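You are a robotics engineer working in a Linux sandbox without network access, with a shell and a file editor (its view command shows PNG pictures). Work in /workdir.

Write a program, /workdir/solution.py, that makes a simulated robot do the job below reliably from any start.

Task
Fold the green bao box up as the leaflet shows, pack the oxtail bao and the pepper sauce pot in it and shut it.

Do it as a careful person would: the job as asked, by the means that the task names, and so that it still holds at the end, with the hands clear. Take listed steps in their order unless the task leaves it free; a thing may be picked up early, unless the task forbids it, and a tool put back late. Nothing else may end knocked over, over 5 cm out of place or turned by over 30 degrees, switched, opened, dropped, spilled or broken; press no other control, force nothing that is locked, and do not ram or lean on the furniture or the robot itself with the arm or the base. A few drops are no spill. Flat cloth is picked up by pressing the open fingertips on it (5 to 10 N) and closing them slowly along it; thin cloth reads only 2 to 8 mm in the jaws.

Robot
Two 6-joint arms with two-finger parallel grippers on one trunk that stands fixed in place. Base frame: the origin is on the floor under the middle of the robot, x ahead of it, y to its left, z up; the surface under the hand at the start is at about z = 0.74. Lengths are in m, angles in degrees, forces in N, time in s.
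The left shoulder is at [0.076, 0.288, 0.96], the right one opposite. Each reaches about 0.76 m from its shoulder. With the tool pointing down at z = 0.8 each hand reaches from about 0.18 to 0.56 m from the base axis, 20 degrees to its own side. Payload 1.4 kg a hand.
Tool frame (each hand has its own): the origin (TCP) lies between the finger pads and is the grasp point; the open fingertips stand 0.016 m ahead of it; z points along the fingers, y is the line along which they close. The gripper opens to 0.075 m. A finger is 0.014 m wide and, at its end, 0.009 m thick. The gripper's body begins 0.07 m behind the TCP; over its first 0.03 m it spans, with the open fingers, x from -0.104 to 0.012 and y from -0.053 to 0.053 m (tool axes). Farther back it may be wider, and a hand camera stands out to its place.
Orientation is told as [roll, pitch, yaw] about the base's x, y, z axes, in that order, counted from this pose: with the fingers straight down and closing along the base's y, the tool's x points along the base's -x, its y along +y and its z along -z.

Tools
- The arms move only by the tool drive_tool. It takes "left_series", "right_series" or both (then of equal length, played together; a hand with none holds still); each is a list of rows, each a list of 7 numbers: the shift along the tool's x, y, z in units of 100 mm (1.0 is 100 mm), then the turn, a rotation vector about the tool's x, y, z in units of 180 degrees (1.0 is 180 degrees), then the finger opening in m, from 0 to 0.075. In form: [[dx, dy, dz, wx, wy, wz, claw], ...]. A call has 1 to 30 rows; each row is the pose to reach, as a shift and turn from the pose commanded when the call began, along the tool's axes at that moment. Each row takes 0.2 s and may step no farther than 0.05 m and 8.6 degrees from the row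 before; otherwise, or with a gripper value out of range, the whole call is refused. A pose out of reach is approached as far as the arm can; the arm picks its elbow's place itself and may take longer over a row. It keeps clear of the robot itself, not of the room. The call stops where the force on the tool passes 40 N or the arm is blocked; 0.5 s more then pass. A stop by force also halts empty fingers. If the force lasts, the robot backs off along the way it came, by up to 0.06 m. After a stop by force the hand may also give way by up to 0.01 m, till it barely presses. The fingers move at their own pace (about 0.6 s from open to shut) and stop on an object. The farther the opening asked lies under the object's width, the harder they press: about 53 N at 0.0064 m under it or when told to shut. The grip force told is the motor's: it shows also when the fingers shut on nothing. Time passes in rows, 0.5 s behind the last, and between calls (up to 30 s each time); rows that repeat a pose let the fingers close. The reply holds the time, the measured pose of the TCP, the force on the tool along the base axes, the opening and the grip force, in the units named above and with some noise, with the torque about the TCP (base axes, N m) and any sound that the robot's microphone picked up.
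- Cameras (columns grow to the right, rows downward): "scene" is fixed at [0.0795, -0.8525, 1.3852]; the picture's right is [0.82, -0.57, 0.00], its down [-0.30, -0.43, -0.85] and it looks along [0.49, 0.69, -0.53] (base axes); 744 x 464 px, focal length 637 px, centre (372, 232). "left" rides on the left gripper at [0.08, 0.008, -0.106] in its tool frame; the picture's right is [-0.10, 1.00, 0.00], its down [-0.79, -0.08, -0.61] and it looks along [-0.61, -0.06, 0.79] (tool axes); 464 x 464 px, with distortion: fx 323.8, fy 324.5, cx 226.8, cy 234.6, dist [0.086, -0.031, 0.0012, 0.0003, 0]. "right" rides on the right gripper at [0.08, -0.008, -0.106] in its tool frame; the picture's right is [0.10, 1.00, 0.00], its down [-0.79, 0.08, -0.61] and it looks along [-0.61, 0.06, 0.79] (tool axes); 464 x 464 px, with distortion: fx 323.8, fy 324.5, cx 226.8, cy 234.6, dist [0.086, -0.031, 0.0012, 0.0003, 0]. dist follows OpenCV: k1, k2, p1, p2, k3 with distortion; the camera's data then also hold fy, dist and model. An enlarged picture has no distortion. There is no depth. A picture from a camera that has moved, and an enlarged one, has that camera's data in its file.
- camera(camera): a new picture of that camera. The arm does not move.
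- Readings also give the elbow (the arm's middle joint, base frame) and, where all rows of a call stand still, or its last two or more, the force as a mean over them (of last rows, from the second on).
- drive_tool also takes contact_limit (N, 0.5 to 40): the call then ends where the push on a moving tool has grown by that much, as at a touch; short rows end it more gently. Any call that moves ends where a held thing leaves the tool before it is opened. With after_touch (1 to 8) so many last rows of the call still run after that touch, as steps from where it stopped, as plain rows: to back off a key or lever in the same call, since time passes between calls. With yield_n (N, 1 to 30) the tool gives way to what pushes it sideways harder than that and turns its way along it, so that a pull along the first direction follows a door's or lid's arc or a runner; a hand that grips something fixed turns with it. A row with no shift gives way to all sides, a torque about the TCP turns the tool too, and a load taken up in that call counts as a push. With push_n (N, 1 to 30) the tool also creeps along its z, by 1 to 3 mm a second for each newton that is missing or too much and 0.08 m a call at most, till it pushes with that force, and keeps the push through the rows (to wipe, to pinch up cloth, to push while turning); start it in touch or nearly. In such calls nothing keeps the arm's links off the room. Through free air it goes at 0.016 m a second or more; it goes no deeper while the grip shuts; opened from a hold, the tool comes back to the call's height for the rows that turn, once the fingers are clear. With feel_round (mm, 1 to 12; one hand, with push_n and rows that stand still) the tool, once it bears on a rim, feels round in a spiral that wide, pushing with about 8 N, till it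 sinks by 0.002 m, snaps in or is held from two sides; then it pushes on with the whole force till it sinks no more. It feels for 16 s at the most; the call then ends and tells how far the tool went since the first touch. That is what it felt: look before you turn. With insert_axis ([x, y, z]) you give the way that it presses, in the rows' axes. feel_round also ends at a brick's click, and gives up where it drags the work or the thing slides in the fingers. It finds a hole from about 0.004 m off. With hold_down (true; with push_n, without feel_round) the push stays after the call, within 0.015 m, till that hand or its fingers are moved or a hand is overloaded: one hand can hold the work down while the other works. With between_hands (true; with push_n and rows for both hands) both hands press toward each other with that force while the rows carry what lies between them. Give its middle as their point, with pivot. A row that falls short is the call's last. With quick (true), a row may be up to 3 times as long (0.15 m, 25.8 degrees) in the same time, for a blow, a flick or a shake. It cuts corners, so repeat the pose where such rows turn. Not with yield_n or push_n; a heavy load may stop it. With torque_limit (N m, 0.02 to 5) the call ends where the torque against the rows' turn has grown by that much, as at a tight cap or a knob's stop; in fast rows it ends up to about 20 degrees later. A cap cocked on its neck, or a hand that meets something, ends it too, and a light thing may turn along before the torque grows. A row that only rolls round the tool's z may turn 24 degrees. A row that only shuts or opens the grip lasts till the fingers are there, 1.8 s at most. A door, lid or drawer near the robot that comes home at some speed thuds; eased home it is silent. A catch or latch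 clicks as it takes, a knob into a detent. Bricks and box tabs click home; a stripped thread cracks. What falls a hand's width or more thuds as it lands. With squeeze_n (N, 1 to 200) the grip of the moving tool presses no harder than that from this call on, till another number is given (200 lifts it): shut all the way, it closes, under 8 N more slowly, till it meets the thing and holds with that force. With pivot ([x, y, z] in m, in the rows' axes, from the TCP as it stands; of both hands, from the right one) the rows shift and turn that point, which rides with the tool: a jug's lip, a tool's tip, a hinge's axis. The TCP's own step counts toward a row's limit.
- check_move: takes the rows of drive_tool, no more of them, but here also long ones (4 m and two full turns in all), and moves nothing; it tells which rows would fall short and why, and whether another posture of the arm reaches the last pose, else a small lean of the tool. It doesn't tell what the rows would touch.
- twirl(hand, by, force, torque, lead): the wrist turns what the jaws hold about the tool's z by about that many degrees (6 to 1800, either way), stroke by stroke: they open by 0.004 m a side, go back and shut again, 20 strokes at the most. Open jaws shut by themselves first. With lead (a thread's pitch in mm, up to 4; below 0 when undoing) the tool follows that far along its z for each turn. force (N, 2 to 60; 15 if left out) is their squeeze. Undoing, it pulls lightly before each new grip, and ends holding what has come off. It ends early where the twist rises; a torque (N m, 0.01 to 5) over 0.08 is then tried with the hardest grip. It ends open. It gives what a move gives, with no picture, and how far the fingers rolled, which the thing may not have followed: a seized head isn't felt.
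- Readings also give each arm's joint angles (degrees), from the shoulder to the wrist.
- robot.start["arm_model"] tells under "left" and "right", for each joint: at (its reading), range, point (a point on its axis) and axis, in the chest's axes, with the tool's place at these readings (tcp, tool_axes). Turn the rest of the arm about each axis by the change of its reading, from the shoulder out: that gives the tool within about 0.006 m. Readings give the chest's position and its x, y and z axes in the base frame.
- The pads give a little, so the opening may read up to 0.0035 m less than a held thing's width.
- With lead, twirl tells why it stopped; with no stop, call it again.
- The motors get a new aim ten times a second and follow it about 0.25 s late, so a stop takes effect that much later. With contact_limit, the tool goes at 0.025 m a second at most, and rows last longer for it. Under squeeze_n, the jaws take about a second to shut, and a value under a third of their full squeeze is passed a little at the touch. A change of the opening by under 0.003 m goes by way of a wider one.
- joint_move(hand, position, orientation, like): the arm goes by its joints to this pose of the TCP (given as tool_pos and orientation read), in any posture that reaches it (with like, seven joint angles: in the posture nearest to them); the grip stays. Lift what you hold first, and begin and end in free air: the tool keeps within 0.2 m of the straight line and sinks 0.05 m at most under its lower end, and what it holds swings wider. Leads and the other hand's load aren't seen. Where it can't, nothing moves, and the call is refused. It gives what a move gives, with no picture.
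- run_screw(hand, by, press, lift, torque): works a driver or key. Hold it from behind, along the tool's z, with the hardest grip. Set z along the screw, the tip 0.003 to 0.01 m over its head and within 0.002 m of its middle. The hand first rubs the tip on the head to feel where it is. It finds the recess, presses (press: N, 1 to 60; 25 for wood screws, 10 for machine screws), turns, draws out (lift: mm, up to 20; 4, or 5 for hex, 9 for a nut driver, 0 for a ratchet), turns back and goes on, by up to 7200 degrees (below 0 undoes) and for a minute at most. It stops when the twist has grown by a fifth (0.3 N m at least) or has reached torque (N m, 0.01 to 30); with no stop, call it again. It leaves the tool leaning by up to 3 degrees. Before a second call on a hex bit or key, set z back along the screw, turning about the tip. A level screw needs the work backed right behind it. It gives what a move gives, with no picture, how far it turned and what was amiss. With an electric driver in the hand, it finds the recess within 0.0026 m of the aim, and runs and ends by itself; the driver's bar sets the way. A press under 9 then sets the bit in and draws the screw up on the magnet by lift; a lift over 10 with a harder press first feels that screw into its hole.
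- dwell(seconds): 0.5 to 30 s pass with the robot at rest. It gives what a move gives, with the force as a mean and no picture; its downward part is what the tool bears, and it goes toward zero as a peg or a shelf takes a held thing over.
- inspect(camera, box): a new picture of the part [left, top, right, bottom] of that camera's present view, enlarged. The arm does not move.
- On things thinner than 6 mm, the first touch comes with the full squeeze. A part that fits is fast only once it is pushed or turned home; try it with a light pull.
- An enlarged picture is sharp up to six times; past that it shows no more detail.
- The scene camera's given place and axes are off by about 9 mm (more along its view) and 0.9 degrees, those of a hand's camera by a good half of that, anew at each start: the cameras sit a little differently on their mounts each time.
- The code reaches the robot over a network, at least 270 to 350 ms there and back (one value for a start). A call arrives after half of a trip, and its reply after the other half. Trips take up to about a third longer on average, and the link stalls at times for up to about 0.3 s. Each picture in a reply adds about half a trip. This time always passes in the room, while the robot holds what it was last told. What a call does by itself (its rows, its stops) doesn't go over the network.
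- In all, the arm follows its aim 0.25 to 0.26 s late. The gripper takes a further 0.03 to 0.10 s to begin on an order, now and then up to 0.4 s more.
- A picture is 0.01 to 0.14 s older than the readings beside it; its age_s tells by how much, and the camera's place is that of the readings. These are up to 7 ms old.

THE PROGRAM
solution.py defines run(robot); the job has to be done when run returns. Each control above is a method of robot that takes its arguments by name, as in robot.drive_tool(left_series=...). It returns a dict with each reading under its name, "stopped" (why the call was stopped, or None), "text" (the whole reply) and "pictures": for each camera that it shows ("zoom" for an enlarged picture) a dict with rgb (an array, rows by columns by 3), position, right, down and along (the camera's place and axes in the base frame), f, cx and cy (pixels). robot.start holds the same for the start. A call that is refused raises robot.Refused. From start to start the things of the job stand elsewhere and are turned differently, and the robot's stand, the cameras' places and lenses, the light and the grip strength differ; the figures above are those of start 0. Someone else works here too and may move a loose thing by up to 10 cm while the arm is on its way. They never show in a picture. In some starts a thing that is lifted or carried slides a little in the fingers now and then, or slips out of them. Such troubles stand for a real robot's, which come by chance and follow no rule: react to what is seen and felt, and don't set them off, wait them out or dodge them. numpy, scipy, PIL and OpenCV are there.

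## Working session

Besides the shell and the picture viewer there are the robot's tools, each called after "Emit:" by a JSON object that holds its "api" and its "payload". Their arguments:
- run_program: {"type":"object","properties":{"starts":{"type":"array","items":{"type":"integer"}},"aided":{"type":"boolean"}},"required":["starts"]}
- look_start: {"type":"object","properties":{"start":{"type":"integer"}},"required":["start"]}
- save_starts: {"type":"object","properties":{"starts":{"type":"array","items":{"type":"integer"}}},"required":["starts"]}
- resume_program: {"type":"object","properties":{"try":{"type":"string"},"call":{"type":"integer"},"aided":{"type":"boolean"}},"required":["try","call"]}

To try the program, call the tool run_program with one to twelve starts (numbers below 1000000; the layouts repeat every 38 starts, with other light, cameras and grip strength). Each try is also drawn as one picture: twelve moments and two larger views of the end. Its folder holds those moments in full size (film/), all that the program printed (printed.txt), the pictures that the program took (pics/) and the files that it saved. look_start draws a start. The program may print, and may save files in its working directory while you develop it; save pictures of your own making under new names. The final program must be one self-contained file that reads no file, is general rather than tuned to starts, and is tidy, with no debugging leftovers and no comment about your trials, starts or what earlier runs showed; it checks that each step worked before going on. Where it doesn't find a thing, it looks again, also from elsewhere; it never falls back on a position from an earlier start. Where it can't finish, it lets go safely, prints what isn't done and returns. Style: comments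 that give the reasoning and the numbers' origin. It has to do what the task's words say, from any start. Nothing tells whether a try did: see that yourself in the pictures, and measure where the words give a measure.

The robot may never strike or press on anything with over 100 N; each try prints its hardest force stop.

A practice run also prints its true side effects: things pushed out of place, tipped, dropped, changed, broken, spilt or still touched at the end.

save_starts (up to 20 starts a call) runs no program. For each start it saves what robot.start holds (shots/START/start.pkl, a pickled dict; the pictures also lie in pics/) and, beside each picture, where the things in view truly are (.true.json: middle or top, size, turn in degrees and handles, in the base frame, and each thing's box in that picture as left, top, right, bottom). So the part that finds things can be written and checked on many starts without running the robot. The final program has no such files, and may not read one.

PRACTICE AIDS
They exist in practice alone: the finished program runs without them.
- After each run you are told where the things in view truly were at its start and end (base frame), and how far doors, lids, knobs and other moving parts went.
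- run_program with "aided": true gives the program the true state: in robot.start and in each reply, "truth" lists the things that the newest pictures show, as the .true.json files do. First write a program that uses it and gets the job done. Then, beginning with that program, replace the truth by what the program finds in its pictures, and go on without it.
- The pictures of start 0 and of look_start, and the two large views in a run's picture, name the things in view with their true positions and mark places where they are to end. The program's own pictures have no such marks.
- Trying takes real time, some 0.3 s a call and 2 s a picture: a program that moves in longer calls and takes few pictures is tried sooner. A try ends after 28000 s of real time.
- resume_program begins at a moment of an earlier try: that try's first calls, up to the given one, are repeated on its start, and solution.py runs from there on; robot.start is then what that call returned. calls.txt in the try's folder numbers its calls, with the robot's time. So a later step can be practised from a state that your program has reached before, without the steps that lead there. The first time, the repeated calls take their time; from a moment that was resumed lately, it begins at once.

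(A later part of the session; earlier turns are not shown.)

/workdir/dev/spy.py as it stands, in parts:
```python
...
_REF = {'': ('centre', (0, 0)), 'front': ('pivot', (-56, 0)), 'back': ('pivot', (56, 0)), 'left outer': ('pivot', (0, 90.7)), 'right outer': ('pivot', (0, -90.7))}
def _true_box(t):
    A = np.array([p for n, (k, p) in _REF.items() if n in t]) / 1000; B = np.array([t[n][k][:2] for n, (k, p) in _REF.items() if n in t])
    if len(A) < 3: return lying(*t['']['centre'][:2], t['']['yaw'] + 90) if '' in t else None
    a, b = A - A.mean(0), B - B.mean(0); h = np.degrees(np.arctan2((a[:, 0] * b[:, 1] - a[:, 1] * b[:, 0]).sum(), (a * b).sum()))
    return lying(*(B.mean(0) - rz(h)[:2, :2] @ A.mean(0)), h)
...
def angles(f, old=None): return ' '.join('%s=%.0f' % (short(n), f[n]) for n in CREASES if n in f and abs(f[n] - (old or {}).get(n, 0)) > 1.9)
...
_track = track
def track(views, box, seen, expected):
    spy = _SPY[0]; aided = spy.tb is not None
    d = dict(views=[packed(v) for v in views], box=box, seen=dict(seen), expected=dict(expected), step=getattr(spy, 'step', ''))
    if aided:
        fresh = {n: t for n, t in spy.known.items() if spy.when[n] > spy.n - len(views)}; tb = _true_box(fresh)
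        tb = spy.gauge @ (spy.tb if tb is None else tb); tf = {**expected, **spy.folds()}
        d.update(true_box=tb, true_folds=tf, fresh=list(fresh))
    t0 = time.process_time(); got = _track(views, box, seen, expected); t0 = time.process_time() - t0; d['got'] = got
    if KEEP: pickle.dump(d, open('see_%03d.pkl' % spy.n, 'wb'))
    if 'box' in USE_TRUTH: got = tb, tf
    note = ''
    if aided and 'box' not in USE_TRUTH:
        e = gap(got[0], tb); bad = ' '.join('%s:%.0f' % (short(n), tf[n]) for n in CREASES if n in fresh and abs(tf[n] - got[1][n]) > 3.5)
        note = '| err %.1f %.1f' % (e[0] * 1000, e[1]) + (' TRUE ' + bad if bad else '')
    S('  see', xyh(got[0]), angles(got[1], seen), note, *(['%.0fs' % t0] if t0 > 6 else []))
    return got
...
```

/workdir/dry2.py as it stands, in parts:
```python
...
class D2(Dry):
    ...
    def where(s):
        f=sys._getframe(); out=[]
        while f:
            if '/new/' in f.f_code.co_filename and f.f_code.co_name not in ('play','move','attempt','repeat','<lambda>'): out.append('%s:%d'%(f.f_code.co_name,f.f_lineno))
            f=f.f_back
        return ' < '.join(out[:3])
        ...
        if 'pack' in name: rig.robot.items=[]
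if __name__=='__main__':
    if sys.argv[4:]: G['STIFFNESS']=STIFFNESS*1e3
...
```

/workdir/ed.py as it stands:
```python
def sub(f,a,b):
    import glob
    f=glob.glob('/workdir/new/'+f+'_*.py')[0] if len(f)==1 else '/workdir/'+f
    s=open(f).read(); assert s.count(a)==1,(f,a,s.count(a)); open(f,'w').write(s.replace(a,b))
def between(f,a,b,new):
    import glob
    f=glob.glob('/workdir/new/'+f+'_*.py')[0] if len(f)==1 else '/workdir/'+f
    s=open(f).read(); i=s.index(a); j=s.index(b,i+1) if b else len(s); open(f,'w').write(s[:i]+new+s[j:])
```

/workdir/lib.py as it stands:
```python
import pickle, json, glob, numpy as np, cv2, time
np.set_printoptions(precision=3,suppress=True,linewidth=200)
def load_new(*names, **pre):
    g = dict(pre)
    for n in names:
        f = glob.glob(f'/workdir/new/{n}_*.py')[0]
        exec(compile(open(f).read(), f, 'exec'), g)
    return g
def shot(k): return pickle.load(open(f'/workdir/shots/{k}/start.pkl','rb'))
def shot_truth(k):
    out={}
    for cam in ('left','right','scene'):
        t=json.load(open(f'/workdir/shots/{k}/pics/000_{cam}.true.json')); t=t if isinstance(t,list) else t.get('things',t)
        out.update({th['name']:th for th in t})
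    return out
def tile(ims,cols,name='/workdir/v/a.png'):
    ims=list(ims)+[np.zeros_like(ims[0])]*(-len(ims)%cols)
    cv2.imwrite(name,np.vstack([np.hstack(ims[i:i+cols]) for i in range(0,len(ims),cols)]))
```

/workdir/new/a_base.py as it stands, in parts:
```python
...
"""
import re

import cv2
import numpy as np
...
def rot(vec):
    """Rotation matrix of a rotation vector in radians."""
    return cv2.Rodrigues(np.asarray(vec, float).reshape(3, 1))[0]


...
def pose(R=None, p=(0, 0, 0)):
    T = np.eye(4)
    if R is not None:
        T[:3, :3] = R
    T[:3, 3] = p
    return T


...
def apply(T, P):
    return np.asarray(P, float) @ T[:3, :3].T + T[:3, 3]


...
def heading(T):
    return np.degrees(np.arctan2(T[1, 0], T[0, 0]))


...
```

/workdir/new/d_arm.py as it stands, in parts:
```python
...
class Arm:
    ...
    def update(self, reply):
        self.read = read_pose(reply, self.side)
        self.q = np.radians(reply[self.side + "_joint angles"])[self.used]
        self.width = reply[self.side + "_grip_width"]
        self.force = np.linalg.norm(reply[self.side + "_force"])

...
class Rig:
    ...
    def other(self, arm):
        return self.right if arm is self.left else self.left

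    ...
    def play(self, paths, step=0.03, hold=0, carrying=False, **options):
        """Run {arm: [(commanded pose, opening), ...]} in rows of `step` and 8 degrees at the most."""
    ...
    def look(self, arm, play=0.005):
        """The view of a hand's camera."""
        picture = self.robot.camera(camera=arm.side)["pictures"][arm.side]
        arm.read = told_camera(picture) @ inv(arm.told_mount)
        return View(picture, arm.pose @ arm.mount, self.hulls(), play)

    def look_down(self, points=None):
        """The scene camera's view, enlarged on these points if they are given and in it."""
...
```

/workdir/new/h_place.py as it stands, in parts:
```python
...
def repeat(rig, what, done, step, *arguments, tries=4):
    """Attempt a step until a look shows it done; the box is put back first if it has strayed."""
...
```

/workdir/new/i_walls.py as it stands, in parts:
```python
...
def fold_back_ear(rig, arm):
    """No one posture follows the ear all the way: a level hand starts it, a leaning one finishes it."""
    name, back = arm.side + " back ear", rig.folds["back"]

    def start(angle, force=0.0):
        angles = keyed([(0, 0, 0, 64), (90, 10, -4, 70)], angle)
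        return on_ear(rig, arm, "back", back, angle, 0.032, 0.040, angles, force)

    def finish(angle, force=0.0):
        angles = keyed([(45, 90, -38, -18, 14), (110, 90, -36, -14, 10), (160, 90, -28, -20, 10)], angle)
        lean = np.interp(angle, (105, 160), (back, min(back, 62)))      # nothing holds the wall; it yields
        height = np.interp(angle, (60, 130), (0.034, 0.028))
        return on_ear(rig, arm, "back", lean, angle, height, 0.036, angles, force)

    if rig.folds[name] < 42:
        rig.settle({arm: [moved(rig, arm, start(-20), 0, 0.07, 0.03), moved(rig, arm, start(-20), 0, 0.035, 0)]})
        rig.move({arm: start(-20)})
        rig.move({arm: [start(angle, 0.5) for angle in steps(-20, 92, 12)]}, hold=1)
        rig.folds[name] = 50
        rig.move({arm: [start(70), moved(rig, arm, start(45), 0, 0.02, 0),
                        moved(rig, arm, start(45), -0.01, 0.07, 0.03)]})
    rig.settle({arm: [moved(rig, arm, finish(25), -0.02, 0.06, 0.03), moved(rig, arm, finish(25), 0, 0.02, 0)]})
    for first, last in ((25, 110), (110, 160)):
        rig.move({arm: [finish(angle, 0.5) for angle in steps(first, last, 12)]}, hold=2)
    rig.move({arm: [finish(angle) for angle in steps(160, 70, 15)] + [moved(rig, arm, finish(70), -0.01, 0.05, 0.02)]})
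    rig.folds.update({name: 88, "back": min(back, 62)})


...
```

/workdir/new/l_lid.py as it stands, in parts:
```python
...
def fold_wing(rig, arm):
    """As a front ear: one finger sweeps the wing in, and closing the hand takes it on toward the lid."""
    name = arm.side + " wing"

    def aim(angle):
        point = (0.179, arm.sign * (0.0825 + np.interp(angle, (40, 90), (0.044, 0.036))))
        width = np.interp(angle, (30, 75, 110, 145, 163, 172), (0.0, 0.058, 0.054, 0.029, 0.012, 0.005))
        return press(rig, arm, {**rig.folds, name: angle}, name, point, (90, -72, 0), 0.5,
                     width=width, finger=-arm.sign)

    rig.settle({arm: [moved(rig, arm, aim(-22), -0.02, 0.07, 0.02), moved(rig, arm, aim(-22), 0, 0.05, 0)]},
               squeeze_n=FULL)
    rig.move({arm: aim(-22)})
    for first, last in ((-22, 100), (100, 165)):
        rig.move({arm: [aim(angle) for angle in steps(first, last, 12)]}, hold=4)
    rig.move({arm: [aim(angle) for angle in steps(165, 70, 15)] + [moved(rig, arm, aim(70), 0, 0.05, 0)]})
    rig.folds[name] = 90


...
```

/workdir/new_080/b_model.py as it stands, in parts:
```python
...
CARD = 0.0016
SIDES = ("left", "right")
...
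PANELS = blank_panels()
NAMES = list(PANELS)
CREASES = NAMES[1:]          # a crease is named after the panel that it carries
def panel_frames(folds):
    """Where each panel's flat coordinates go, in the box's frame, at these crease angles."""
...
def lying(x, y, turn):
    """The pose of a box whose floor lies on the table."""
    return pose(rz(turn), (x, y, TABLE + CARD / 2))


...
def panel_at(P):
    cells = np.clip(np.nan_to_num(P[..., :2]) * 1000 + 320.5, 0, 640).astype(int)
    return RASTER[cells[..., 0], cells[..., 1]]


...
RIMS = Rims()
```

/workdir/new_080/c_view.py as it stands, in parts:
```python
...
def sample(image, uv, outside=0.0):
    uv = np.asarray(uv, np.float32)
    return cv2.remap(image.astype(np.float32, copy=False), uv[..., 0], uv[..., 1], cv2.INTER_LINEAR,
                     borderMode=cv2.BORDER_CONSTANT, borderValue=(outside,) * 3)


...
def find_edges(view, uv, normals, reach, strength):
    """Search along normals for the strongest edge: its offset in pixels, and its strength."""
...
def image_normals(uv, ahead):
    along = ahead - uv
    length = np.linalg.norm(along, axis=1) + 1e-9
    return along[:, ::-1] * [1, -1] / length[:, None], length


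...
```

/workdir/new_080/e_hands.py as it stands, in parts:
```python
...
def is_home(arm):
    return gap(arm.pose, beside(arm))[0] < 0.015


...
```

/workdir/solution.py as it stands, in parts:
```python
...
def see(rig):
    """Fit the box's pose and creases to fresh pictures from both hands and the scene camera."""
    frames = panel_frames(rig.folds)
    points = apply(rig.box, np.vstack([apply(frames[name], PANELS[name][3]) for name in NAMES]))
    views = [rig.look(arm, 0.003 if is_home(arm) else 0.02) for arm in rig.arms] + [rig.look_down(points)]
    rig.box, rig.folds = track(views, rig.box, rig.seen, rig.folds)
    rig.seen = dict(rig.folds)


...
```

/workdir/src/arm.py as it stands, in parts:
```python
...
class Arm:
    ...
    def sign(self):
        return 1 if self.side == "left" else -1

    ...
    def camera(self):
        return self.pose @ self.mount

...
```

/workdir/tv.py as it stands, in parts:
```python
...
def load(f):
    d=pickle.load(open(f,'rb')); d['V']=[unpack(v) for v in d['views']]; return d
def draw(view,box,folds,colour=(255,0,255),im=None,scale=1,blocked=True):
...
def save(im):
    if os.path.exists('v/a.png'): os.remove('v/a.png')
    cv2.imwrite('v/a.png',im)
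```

View /workdir/v/a.png

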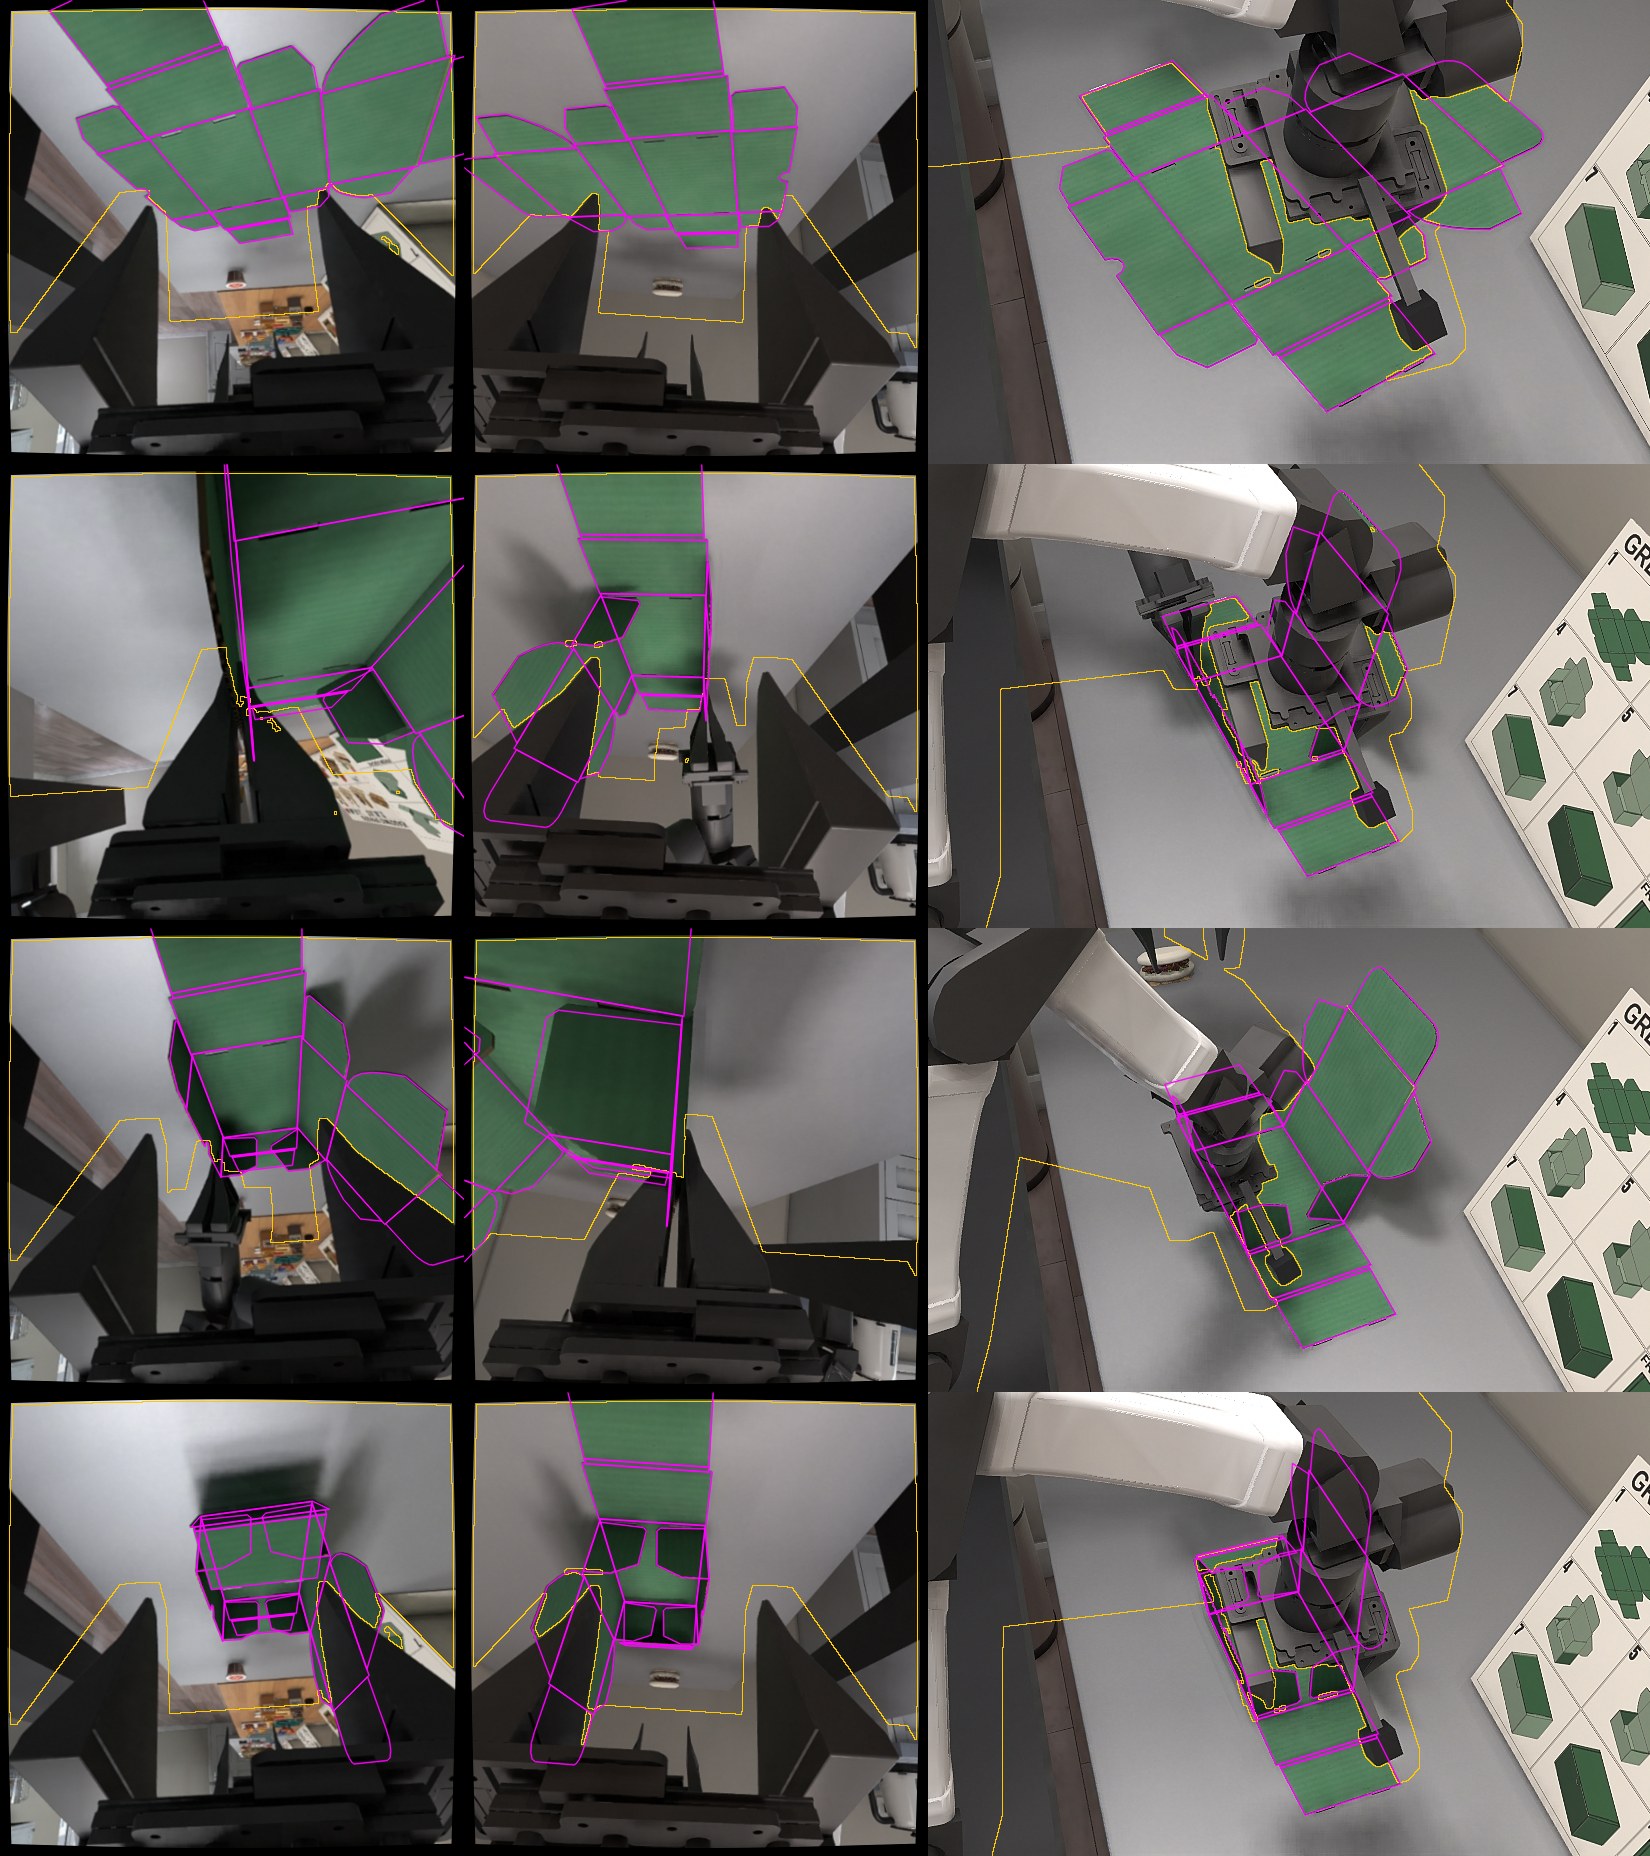

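```bash
cd /workdir; cat > new/g_track.py <<'EOF'
# ---------------------------------------------------------------- following the box in pictures
# A state is the box's x, y (mm) and heading, then the creases' angles. The 5 mm strip on top of a side
# wall is too narrow to be seen by itself, so its angle counts with the inner wall's.

FREE = [name for name in CREASES if not name.endswith("top")]
SLOT = {name: 3 + number for number, name in enumerate(FREE)}
SCANS = [{"back": range(0, 101, 7)}, {"front": range(0, 101, 7)},
         {"lid": range(-15, 91, 15), "tuck": (0, 45, 70, 90)}]
for side_ in SIDES:
    SCANS += [{side_ + " outer": range(0, 91, 18), side_ + " inner": (0, 30, 70, 112, 150, 180)}]
    SCANS += [{side_ + part: range(0, 113, 8)} for part in (" back ear", " front ear", " wing")]


def to_state(box, folds):
    return np.array([*box[:2, 3] * 1000, heading(box)] + [
        folds[name] + (folds[name[:-5] + "top"] if name.endswith("inner") else 0) for name in FREE])


def from_state(state):
    folds = dict(zip(FREE, state[3:]))
    for side in SIDES:      # the strip's share of the curl, as it comes to rest
        folds[side + " top"] = np.interp(folds[side + " inner"], (0, 30, 112, 180), (0, 6, 39, 87))
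        folds[side + " inner"] -= folds[side + " top"]
    return lying(*state[:2] / 1000, state[2]), folds


class Shape:
    """The card in a state: its panels' frames and its rims, in the base frame."""

    def __init__(self, state):
        box, folds = from_state(state)
        self.frames = box @ np.array(list(panel_frames(folds).values()))
        turns, shifts = self.frames[RIMS.panel, :3, :3], self.frames[RIMS.panel, :3, 3]
        self.point = np.einsum("nij,nj->ni", turns, RIMS.point) + shifts
        self.along, self.normal = np.einsum("nij,nj->ni", turns, RIMS.along), turns[:, :, 2]
        # A cut edge always shows, a crease only as far as it is bent.
        self.shows = np.r_[1, np.clip(np.abs([folds[name] for name in CREASES]) / 90, 0, 0.6)][RIMS.crease]

    def facing(self, eye):
        """The rims of the faces that are turned to an eye."""
        return self.point + CARD / 2 * np.sign(((eye - self.point) * self.normal).sum(1))[:, None] * self.normal

    def in_sight(self, eye):
        """Which rim points no panel hides from an eye."""
        flat = (np.vstack([self.point, eye]) - self.frames[:, None, :3, 3]) @ self.frames[:, :3, :3]
        panel, rim = np.nonzero(flat[:, :-1, 2] * np.sign(flat[:, -1:, 2]) < -0.001)
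        point, eye = flat[panel, rim], flat[panel, -1]
        pierced = point + (eye - point) * point[:, 2:] / (point[:, 2:] - eye[:, 2:])
        return np.bincount(rim[panel_at(pierced) == panel], minlength=len(self.point)) == 0


class Evidence:
    """What a view says of a shape: where there is card, and where there are edges of each direction."""

    def __init__(self, view, box):
        self.view, self.eye, self.told = view, view.camera[:3, 3], view.camera
        self.mm = 1000 * np.linalg.norm(self.eye - box[:3, 3]) / view.f[0]       # a pixel's size at the box
        self.card = cv2.resize(np.where(view.blocked, 0, 2 * view.card - 1).astype(np.float32),
                               None, fx=0.5, fy=0.5, interpolation=cv2.INTER_AREA)
        self.logs = cv2.GaussianBlur(np.log(view.rgb + 15), (0, 0), 0.7)
        down, right = np.gradient(self.logs, axis=(0, 1))
        slopes = [np.linalg.norm(right * np.cos(a) + down * np.sin(a), axis=2) for a in np.arange(8) * np.pi / 8]
        self.edges = []
        for k in range(8):       # grain and shadows change by under 0.04 a pixel
            edge = np.clip((slopes[k] - 1.2 * slopes[k - 4] - 0.03) / 0.08, 0, 1) * ~view.blocked
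            self.edges.append(cv2.GaussianBlur(cv2.dilate(edge, np.ones((5, 5))), (0, 0), 1.5))
        self.edges = np.array(self.edges)

    def rims(self, shape):
        """Of the rim points that this view shows: their numbers, pixels, normals and weights in mm."""
        uv = self.view.pixels(shape.point)
        normals, length = image_normals(uv, self.view.pixels(shape.point + shape.along))
        shown = shape.in_sight(self.eye) & (sample(self.view.blocked, uv[None], 1.0)[0] == 0) & (shape.shows > 0.1)
        weight = np.minimum(length * self.mm, 8) * shape.shows
        return np.flatnonzero(shown), uv[shown], normals[shown], weight[shown]

    def covered(self, shape):
        mask = np.zeros(self.card.shape, np.uint8)
        for frame, (*_, outline) in zip(shape.frames, PANELS.values()):
            cv2.fillPoly(mask, [((self.view.pixels(apply(frame, outline)) - 0.5) * 8).astype(np.int32)], 1, shift=4)
        return mask > 0

    def score(self, shape):
        """In mm of rim: an edge that is there gains 0.7, one that is not loses 0.3; 6 mm of wrong area lose 1."""
        _, uv, normals, weight = self.rims(shape)
        direction = np.round(np.arctan2(normals[:, 1], normals[:, 0]) * 8 / np.pi).astype(int) % 8
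        column, row = np.round(uv).astype(int).T
        area = self.card[self.covered(shape)].sum() * (2 * self.mm) ** 2
        return weight @ (self.edges[direction, row, column] - 0.3) + area / 6


def refine(evidence, state, reaches=(7, 4, 2.5)):
    """Gauss-Newton from the rims to the nearest edges; each camera may turn within its play.

    Gives the state and the share of the visible rim that lies on an edge.
    """
    spread = np.r_[5, 5, 3, [8] * len(FREE), np.repeat([e.view.play for e in evidence], 3)]
    x = first = np.r_[state, np.zeros(3 * len(evidence))]
    count = len(state)

    def pixels(x):
        shape = Shape(x[:count])
        return [e.view.pixels(shape.facing(e.eye), e.told @ pose(rot(turn)))
                for e, turn in zip(evidence, x[count:].reshape(-1, 3))]

    for reach in reaches:
        now, shape, rows = pixels(x), Shape(x[:count]), []
        nudged = [pixels(x + step) for step in np.diag(spread / 50)]
        for k, e in enumerate(evidence):
            shown, _, normals, weight = e.rims(shape)
            if len(shown):
                uv = now[k][shown]
                offset, step = find_edges(e.view, uv, normals, reach, lambda line: np.linalg.norm(
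                    sample(e.logs, line + normals[:, None]) - sample(e.logs, line - normals[:, None]), axis=2))
                slopes = np.array([((other[k][shown] - uv) * normals).sum(1) * 50 for other in nudged]).T
                rows.append(np.c_[slopes, offset, weight, np.clip((step - 0.06) / 0.15, 0, 1)])
        if not rows:
            return state, 0.0
        rows = np.vstack(rows)
        J, (offset, weight, strength), change = rows[:, :-3], rows[:, -3:].T, np.zeros(len(x))
        for _ in range(6):       # 10 mm of rim count as one measurement, good to a pixel
            w = weight / 10 * strength / (1 + ((offset - J @ change) / (reach / 3)) ** 2)
            change = np.linalg.solve((J.T * w) @ J + np.eye(len(x)), (J.T * w) @ offset - (x - first) / spread)
        x = x + change * spread
    for e, turn in zip(evidence, x[count:].reshape(-1, 3)):
        e.view.camera = e.told @ pose(rot(turn))
    return x[:count], np.average(strength * (np.abs(offset - J @ change) < 1.5), weights=weight)


def track(views, box, seen, expected):
    """The box's pose and creases that explain the views best, and how well they do (0 to 1)."""
    evidence = [Evidence(view, box) for view in views]
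    guesses = np.array([to_state(box, expected), to_state(box, seen)])

    def score(state):       # a crease leaves both of its guesses only for good reasons
        shape, off = Shape(state), np.abs(state - guesses)[:, 3:]
        doubt = np.minimum(np.minimum(off[0], off[1] + 3), 20 + 0.1 * off[0]).sum()
        return sum(e.score(shape) for e in evidence) - 0.6 * doubt

    def climb(state, slots, sizes):
        best = score(state)
        for size in sizes:
            for _ in range(8):
                before = best
                for step in np.eye(len(state))[slots] * np.r_[1, 1, 0.5, [1] * len(FREE)] * size:
                    for trial in (state + step, state - step):
                        value = score(trial)
                        if value > best:
                            best, state = value, trial
                            break
                if best == before:
                    break
        return state

    state = max((climb(guess, [0, 1, 2], (12, 4)) for guess in guesses), key=score)
    for _ in range(3):
        before = state
        for scan in SCANS:
            slots = [SLOT[name] for name in scan]
            trials = np.tile(state, (np.prod([len(angles) for angles in scan.values()]), 1))
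            trials[:, slots] = list(product(*scan.values()))
            state = max([climb(start, slots, (4,)) for start in (state, max(trials, key=score))], key=score)
        state, quality = refine(evidence, climb(state, [0, 1, 2], (4,)))
        if np.abs(state - before).max() < 10:
            break
    return *from_state(state), quality


def see(rig):
    """Fit the box's pose and creases to fresh pictures from both hands and the scene camera."""
    frames = panel_frames(rig.folds)
    points = apply(rig.box, np.vstack([apply(frames[name], PANELS[name][3]) for name in NAMES]))
    views = [rig.look(arm, 0.003) for arm in rig.arms if is_home(arm)] + [rig.look_down(points)]
    rig.box, rig.folds, quality = track(views, rig.box, rig.seen, rig.folds)
    rig.seen = dict(rig.folds)
EOF
python3 - <<'EOF'
from ed import *
sub('a','import re\n','import re\nfrom itertools import product\n')
EOF
cat > te.py <<'EOF'
"""Evaluate the tracker on saved looks: te.py pattern [every] [part/parts]"""
import sys,os
os.environ['OMP_NUM_THREADS']=os.environ['OPENBLAS_NUM_THREADS']='1'
from tv import *
cv2.setNumThreads(1)
def short(n): return ''.join(w[0] for w in n.split()) if n not in ('lid', 'tuck', 'back', 'front') else n
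def one(f,noscene=False):
    d=load(f); V=[v for v in d['V'] if v.play!=0.02]
    if noscene: V=V[:-1]
    t=time.process_time(); box,folds,q=track(V,d['box'],d['seen'],d['expected']); t=time.process_time()-t
    s,st=to_state(box,folds),to_state(d['true_box'],d['true_folds']); e=s-st
    bad=' '.join('%s=%.0f(%.0f)%s'%(short(n),s[SLOT[n]],st[SLOT[n]],'' if n in d['fresh'] else '?') for n in FREE if abs(e[SLOT[n]])>3.5)
    return '%s %-18s v%d %.1fs q%.2f  %5.1f %5.1f %4.1f  %s'%(f[5:-4].replace('start','').replace('see_',''),d['step'][:18],len(V),t,q,*e[:3],bad),e,q
if __name__=='__main__':
    fs=sorted(f for p in sys.argv[1].split(',') for f in glob.glob('runs/'+p+'.pkl'))[::int(sys.argv[2]) if sys.argv[2:] else 1]
    from multiprocessing import Pool
    with Pool(2) as p:
        E=[]
        for line,e,q in p.imap(one,fs): print(line,flush=True); E.append(e)
    E=np.abs(E); print('median',np.median(E,0).round(1)); print('95%',np.percentile(E,95,0).round(1))
EOF
python3 -c "
from tv import *
print(len(RIMS.point))"; time python3 te.py '080_start3/see_*' 2
```

```text
998
080_3/075                    v3 2.1s q0.90    1.6  -2.1  0.1  li=4(0)
080_3/094 drag               v3 2.5s q0.89    2.2  -4.1  0.1  rfe=-4(0)?
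080_3/150 drag               v3 2.1s q0.93    1.5   0.0 -0.4  rfe=-4(0)
080_3/185 raise_back         v3 2.1s q0.83    1.4   0.1 -0.2  rfe=-6(1) rbe=-5(-1)
080_3/209 drag               v3 2.1s q0.92    2.0  -0.5 -0.2  back=74(83)? rfe=-4(1)
080_3/233 overfold_front     v3 2.1s q0.89    2.8  -0.7 -0.3  
080_3/251 fold_ears right    v2 2.1s q0.93    0.7  -0.6  0.0  
080_3/271 fold_ears right    v2 2.3s q0.89    0.8  -1.7  0.1  lfe=-6(-1)
080_3/286 fold_ears right    v3 3.5s q0.88    1.3  -0.4 -0.1  
080_3/305 fold_ears left     v2 2.1s q0.94    1.4   0.9  0.1  rbe=79(85)
080_3/320 fold_ears left     v3 3.5s q0.90    1.3   0.2 -0.1  
080_3/338 fold_side left     v2 2.0s q0.93    1.3   0.9  0.0  
080_3/356 fold_side left     v2 5.2s q0.85    1.1   0.9 -0.0  rbe=119(90)
080_3/381 slide              v3 2.9s q0.79    1.5   0.2 -0.0  lfe=80(90) lbe=80(90)
080_3/399 fold_side right    v2 3.3s q0.86    0.6  -1.3  0.3  lfe=106(90) lbe=99(90)
080_3/413 fold_side right    v2 3.4s q0.80    0.8  -1.5  0.0  lfe=103(90) lbe=95(90) lo=96(90) ro=35(55)? ri=35(31)
080_3/447 fold_side right    v3 7.6s q0.74    1.6  -0.9  0.0  lfe=80(90) lbe=80(90) rfe=86(90) rbe=98(90) ri=187(178)
080_3/478 slide              v3 3.1s q0.68    0.5  -0.0 -0.1  lfe=80(90) lbe=80(90) rfe=98(90) rbe=98(90) ri=188(178)
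080_3/505 fold_lid_flaps lef v2 2.9s q0.78    0.0   2.5 -0.4  tuck=43(40) lfe=98(90)? lbe=99(90)? li=185(179)?
080_3/519 fold_lid_flaps lef v3 3.4s q0.72    0.9  -0.7  0.1  tuck=45(41) lfe=80(90) lbe=80(90) rfe=81(89)
080_3/535 fold_lid_flaps rig v2 4.8s q0.74   -0.0  -3.5  0.1  lfe=79(90) lbe=32(90) rfe=79(89)? rbe=79(89)?
080_3/549 fold_lid_flaps rig v3 5.0s q0.74    0.7   1.2  0.1  tuck=43(38)? lfe=80(90) lbe=79(90) rbe=85(89) ri=188(143)
080_3/573 slide              v3 4.6s q0.74    0.2   0.6  0.0  lfe=102(90) lbe=81(90) li=185(179) rfe=93(89)? ro=84(88)? ri=154(139)
080_3/589 slide              v3 4.0s q0.67   -1.3  -0.1 -0.1  lfe=81(90) lbe=81(90) li=185(179) ri=4(139) rw=79(97)
080_3/603 slide              v3 5.5s q0.70   -1.5   0.0 -0.1  tuck=65(61) lfe=81(90) lbe=80(90) li=186(179) ri=-4(139)?
080_3/616 slide              v3 5.5s q0.70   -1.6   0.2 -0.1  tuck=65(61) lfe=81(90) lbe=80(90) li=185(179) ri=-4(139)?
median [1.3 0.7 0.1 0.7 0.5 0.8 1.5 6.4 3.3 0.6 1.3 1.2 2.5 2.2 1.2 2.1 1.3]
95% [  2.1   3.2   0.4   2.3   1.8   2.6   4.   12.9  10.3   1.8   5.9   3.1   8.6  10.1   3.9 141.1   2.9]
real	0m48.258s
user	1m31.004s
sys	0m1.254s
```

```bash
cd /workdir; python3 - <<'EOF'
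from ed import *
sub('g','''    for side in SIDES:      # the strip's share of the curl, as it comes to rest
        folds[side + " top"] = np.interp(folds[side + " inner"], (0, 30, 112, 180), (0, 6, 39, 87))
        folds[side + " inner"] -= folds[side + " top"]
''','''    for side in SIDES:
        outer, curl = min(folds[side + " outer"], 91), min(folds[side + " inner"], 180)
        top = np.interp(curl, (0, 30, 112, 180), (0, 6, 39, 87))       # its share, as the wall comes to rest
        folds.update({side + " outer": outer, side + " top": top, side + " inner": curl - top})
        if outer > 80:         # the ears are then shut in
            folds.update({side + " back ear": 90, side + " front ear": 90})
''')
sub('te.py','''        for line,e,q in p.imap(one,fs): print(line,flush=True); E.append(e)''','''        for line,e,q in p.imap(one,fs):
            if np.abs(e[3:]).max()>5 or np.abs(e[:2]).max()>3.5 or abs(e[2])>1 or q<0.65: print(line,flush=True)
            E.append(e)''')
EOF
time python3 te.py '07[78]_*/see_*,080_*/see_*' 1 > /tmp/te.txt; cat /tmp/te.txt | cut -c1-150
```

```text
077_12/198 drag               v3 1.9s q0.91   -0.2  -1.3 -0.4  back=78(84)?
077_12/213 overfold_front     v3 1.9s q0.93    0.1  -0.6 -0.3  tuck=7(-1)?
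077_12/231 fold_ears right    v2 1.3s q0.94   -0.1  -2.7  0.1  lfe=-8(-1)
077_12/320 fold_side left     v2 2.6s q0.82    0.5   0.2 -0.5  lo=16(29)? li=88(52)
077_12/353 fold_side left     v2 3.7s q0.82    1.0   1.2 -0.6  lo=16(29)? li=86(52)
077_12/386 fold_side left     v2 3.6s q0.84    0.7   0.7 -0.3  lo=17(29)? li=84(52)
077_12/419 fold_side left     v2 3.6s q0.83    1.0   0.7 -0.2  lo=15(29)? li=87(51)
077_13/215 drag               v3 2.0s q0.92   -0.6  -0.8 -0.4  back=79(84)?
077_13/224 drag               v3 1.8s q0.93   -0.5  -0.8 -0.6  back=78(84)?
077_13/354 fold_side left     v2 2.7s q0.91   -1.3  -1.0 -0.3  rbe=97(88)
077_13/453 fold_side left     v2 1.3s q0.92   -1.2  -0.8 -0.2  rfe=84(88) rbe=95(88)
077_8/222 drag               v3 1.8s q0.92    0.4  -0.5 -0.1  back=78(84)?
077_8/297 fold_ears left     v2 1.2s q0.95   -0.4   0.2 -0.1  rbe=85(89) ri=-5(0)
077_8/309 fold_ears left     v2 1.3s q0.96   -0.1   0.6 -0.1  rbe=85(89) ri=-6(0)
078_11/185 drag               v3 1.9s q0.86    0.2  -1.2 -0.2  back=79(85)? lfe=-4(0)
078_11/193 drag               v3 1.8s q0.91    0.3  -0.2 -0.1  back=79(85)?
078_11/265 fold_ears right    v3 2.1s q0.92   -0.7  -0.2 -0.1  lid=-5(-0)? tuck=6(-1)?
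078_11/401 fold_side left     v2 2.4s q0.94    0.3   1.0  0.1  rfe=80(87) rw=-4(0)
078_17/100 drag               v3 2.1s q0.89    0.1  -1.8 -0.5  lw=8(0)
078_17/369 fold_side left     v2 3.1s q0.79   -0.6  -1.2 -0.1  li=180(58) rbe=93(89)
078_17/380 fold_side left     v2 1.4s q0.87   -0.3  -0.8 -0.2  rfe=91(88) ro=10(0)
078_17/394 fold_side left     v2 2.6s q0.76    0.0  -1.0 -0.5  lo=-7(0)? li=180(80) ro=5(0)
078_17/405 fold_side left     v2 1.4s q0.90   -0.5  -1.2 -0.5  lo=-4(0)? li=86(80) rfe=92(88) ro=4(0) ri=4(0)
078_17/412 fold_side left     v2 2.6s q0.76   -0.5  -0.5 -0.4  lo=-7(0)? li=180(62) rfe=93(88) rbe=93(89) ro=4(0)
078_17/430 fold_side left     v2 4.3s q0.75   -0.3  -0.8 -0.3  lo=-7(0)? li=180(64) rfe=92(88) ro=50(0)
078_17/437 fold_side left     v2 2.6s q0.75   -0.2  -0.9 -0.3  lo=-7(0)? li=180(83) rfe=92(88) ro=4(0)
078_17/444 fold_side left     v2 4.5s q0.79   -0.4  -0.5 -0.4  lo=-7(0)? li=180(65) ro=50(0)
078_2/210 raise_back         v3 2.0s q0.90   -0.3   0.4  0.3  lw=6(22)
078_2/252 drag               v3 2.1s q0.91   -0.9   0.1  0.2  back=79(84)?
078_2/285 fold_ears right    v2 1.4s q0.91   -1.2   0.2  0.5  lfe=4(-1)
078_2/319 fold_ears left     v2 1.4s q0.94   -1.6   0.9 -0.0  rbe=91(86)
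078_2/331 fold_ears left     v2 1.4s q0.94   -1.5   1.0  0.1  rbe=92(86)
078_2/340 fold_ears left     v2 1.4s q0.94   -1.2   0.9  0.1  rbe=92(86)
078_2/352 fold_side left     v2 2.5s q0.95   -1.5   0.7  0.1  ro=11(0)
078_2/366 fold_side left     v2 3.2s q0.92   -1.7   0.4  0.3  rbe=89(86) ro=14(0)
078_2/373 fold_side left     v2 3.0s q0.93   -1.5   0.3  0.3  ro=16(0)
078_2/384 fold_side left     v2 2.6s q0.93   -1.4   0.1 -0.0  ro=14(0)
078_2/391 fold_side left     v2 4.2s q0.92   -1.7  -0.1  0.1  ro=26(0)
078_2/398 fold_side left     v2 3.1s q0.92   -1.8   0.2  0.4  ro=13(0)
078_2/409 fold_side left     v2 3.9s q0.92   -1.2   0.2 -0.1  ro=11(0)
078_2/416 fold_side left     v2 4.7s q0.92   -1.1   0.1 -0.1  ro=18(0)
078_2/423 fold_side left     v2 6.1s q0.92   -1.1  -0.0 -0.1  ro=26(0)
078_2/434 fold_side left     v2 4.0s q0.92   -1.7   0.3  0.2  ro=13(0)
078_2/441 fold_side left     v2 5.1s q0.93   -1.6   0.5  0.2  ro=15(0)
078_2/448 fold_side left     v2 4.1s q0.93   -1.5   0.3  0.2  ro=11(0)
078_7/186 drag               v3 2.7s q0.94   -0.0  -0.2 -0.6  back=79(84)?
078_7/290 fold_ears left     v2 2.4s q0.96    0.7  -0.7 -0.3  li=4(-0) ri=6(0)
080_14/146 raise_back         v3 2.7s q0.90   -0.2  -0.8  0.2  lw=5(23)
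080_14/188 drag               v3 3.4s q0.90   -0.2   0.1  0.2  back=79(85)?
080_14/310 fold_side left     v2 4.3s q0.73   -0.2   0.5  0.1  lfe=4(88)? lo=5(36)? li=72(35)
080_14/318 fold_side left     v2 6.3s q0.69   -0.3   1.0 -0.2  lfe=4(88)? lo=5(35)? li=71(35) rbe=95(91) ro=5(0) ri=-5(0)
080_16/141 raise_back         v3 1.9s q0.88    0.3  -0.4  0.3  lbe=-3(0) lw=4(21)
080_16/237 fold_ears right    v2 1.3s q0.91   -0.7  -1.4  0.5  lw=-7(0)
080_16/314 fold_side left     v2 3.8s q0.71    1.5   2.1  0.2  lo=-22(36)? li=124(36)
080_16/322 fold_side left     v2 3.9s q0.63    1.7   1.1 -0.3  lid=-4(0) lfe=1(88)? lbe=94(88)? lo=-13(35)? li=128(36)
080_16/337 fold_side left     v3 3.9s q0.86   -0.3   1.6  0.1  lfe=79(87) lbe=79(88)
080_16/343 fold_side left     v2 2.6s q0.85   -0.0   1.4  0.4  lfe=79(87)? lbe=59(88)?
080_16/351 fold_side left     v2 2.7s q0.84   -0.1   0.3  0.3  lfe=78(87)? lbe=56(89)?
080_3/094 drag               v3 2.2s q0.89    2.2  -4.1  0.1  rfe=-4(0)?
080_3/104 drag               v3 2.2s q0.88    2.7  -1.8 -0.0  tuck=-4(0)? rfe=-8(0) rw=-4(0)?
080_3/164 raise_back         v3 2.1s q0.89    2.0   0.6 -0.2  rfe=-7(0) rbe=-5(0) rw=-4(0)?
080_3/185 raise_back         v3 2.1s q0.83    1.4   0.1 -0.2  rfe=-6(1) rbe=-5(-1)
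080_3/198 overfold_back      v3 1.9s q0.90    1.6  -0.5 -0.3  rfe=-4(1)?
080_3/209 drag               v3 2.1s q0.92    2.0  -0.5 -0.2  back=74(83)? rfe=-4(1)
080_3/218 drag               v3 2.3s q0.90    2.4   0.3 -0.3  back=74(83)? rfe=-5(1)
080_3/293 fold_ears left     v2 1.4s q0.91    1.7   0.5 -0.1  rbe=79(85)
080_3/305 fold_ears left     v2 1.3s q0.94    1.4   0.9  0.1  rbe=79(85)
080_3/314 fold_ears left     v2 1.4s q0.93    1.9   1.2 -0.1  rbe=79(85)
080_3/356 fold_side left     v2 4.0s q0.85    1.1   0.9 -0.0  rbe=119(90)
080_3/409 fold_side right    v2 1.8s q0.82    0.8  -1.7  0.1  rfe=92(88)? ro=35(55)?
080_3/413 fold_side right    v2 3.2s q0.86    1.0  -1.4 -0.0  ro=35(55)?
080_3/447 fold_side right    v3 3.2s q0.80    1.5  -0.8  0.0  ri=170(178)
080_3/468 fold_side right    v3 2.9s q0.77    1.8  -0.4 -0.3  ri=170(178)
080_3/535 fold_lid_flaps rig v2 2.0s q0.74   -0.1  -3.9  0.1  lw=83(88) ri=139(143)?
080_3/589 slide              v3 7.7s q0.67   -1.1  -0.4 -0.1  ri=4(139) rw=80(97)
080_3/596 slide              v3 6.6s q0.71   -1.2  -0.3 -0.1  ri=5(139)?
080_3/603 slide              v3 9.1s q0.70   -1.3  -0.1 -0.1  tuck=65(61) ri=-4(139)?
080_3/609 slide              v3 6.0s q0.69   -1.0  -0.5 -0.1  ri=6(139)?
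080_3/616 slide              v3 5.1s q0.71   -1.4  -0.1 -0.1  tuck=65(61) ri=-4(139)?
080_3/623 slide              v3 6.8s q0.71   -1.4  -0.2 -0.1  tuck=65(61) ri=-4(139)?
080_5/146 raise_back         v3 4.4s q0.91   -0.3  -0.0 -0.4  lw=7(25)
080_5/188 drag               v3 2.2s q0.93   -0.1  -0.1 -0.4  back=79(85)?
080_5/318 fold_side left     v2 2.4s q0.67   -0.3  -0.4 -0.4  lo=3(33)?
080_5/326 fold_side left     v2 6.6s q0.62   -0.5  -0.1 -0.4  lo=-18(32)? li=80(34) rbe=101(90) ro=7(0) ri=-10(0)
080_5/341 fold_side left     v3 8.3s q0.84   -0.6   1.0 -0.0  lfe=79(87) lbe=80(87)
080_5/351 slide              v3 2.9s q0.88   -0.6   1.0 -0.4  lfe=77(87) lbe=78(87)
080_5/357 fold_side left     v2 5.0s q0.81   -0.4   1.0 -0.4  lfe=14(87)? lbe=77(87)? rbe=123(90) ri=9(0)
080_5/365 fold_side left     v2 4.0s q0.80   -1.6   1.1 -0.3  lfe=18(87)? rbe=95(90) ri=6(0)
080_5/380 fold_side left     v3 6.8s q0.88   -0.7   1.0 -0.1  tuck=7(-1)? lfe=77(87) lbe=76(87)
median [0.5 0.6 0.2 0.4 0.4 1.  1.2 1.2 0.6 0.9 1.7 1.  1.2 0.9 0.6 0.8 0.8]
95% [1.7 1.8 0.6 2.2 2.1 2.4 3.3 3.9 2.7 2.9 4.6 2.7 3.7 3.8 5.5 4.  3.2]
real	7m32.742s
user	14m39.551s
sys	0m11.176s
```

```bash
cd /workdir; cat > tshow.py <<'EOF'
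import sys
from tv import *
from te import short
def edges_im(e,shape,colour,im):
    _,uv,n,w=e.rims(shape)
    for p in uv: cv2.circle(im,tuple(np.round(p*8).astype(int)),6,colour,-1,cv2.LINE_AA,3)
    return im
rows=[]
for name in sys.argv[1:]:
    r,k=name.split('/'); f='runs/%s_start%s/see_%s.pkl'%(*r.split('_'),k)
    d=load(f); V=[v for v in d['V'] if v.play!=0.02]
    box,folds,q=track(V,d['box'],d['seen'],d['expected'])
    E=[Evidence(v,box) for v in V]; s=to_state(box,folds); st=to_state(box,d['true_folds'])
    print(name,'scores got',[round(e.score(Shape(s))) for e in E],'true',[round(e.score(Shape(st))) for e in E],' '.join('%s=%.0f(%.0f)'%(short(n),s[SLOT[n]],st[SLOT[n]]) for n in FREE if abs((s-st)[SLOT[n]])>4), 'expected',{short(n):round(v) for n,v in d['expected'].items() if abs(v-d['seen'][n])>1})
    ims=[]
    for e in E:
        im=draw(e.view,None,None); edges_im(e,Shape(st),(255,255,0),im); edges_im(e,Shape(s),(255,0,255),im); ims.append(im)
    r=np.hstack(ims); rows.append(np.pad(r,((0,0),(0,1672-r.shape[1]),(0,0))) if r.shape[1]<1672 else r[:,:1672])
w=max(np.flatnonzero(r.any((0,2))).max() for r in rows)
save(np.vstack(rows)[:,:w])
EOF
python3 tshow.py 080_14/146 080_14/310 080_16/314 080_5/318
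```

```text
080_14/146 scores got [17321, 14437, 20552] true [17210, 14600, 20603] lw=5(23) expected {'lw': 24}
080_14/310 scores got [8488, 12293] true [7903, 12682] lfe=4(88) lo=5(36) li=72(35) expected {'lo': 38}
080_16/314 scores got [8902, 8074] true [7885, 8184] lo=-22(36) li=124(36) expected {'lo': 38}
080_5/318 scores got [9491, 12253] true [8947, 12894] lo=3(33) expected {'lo': 38}
```

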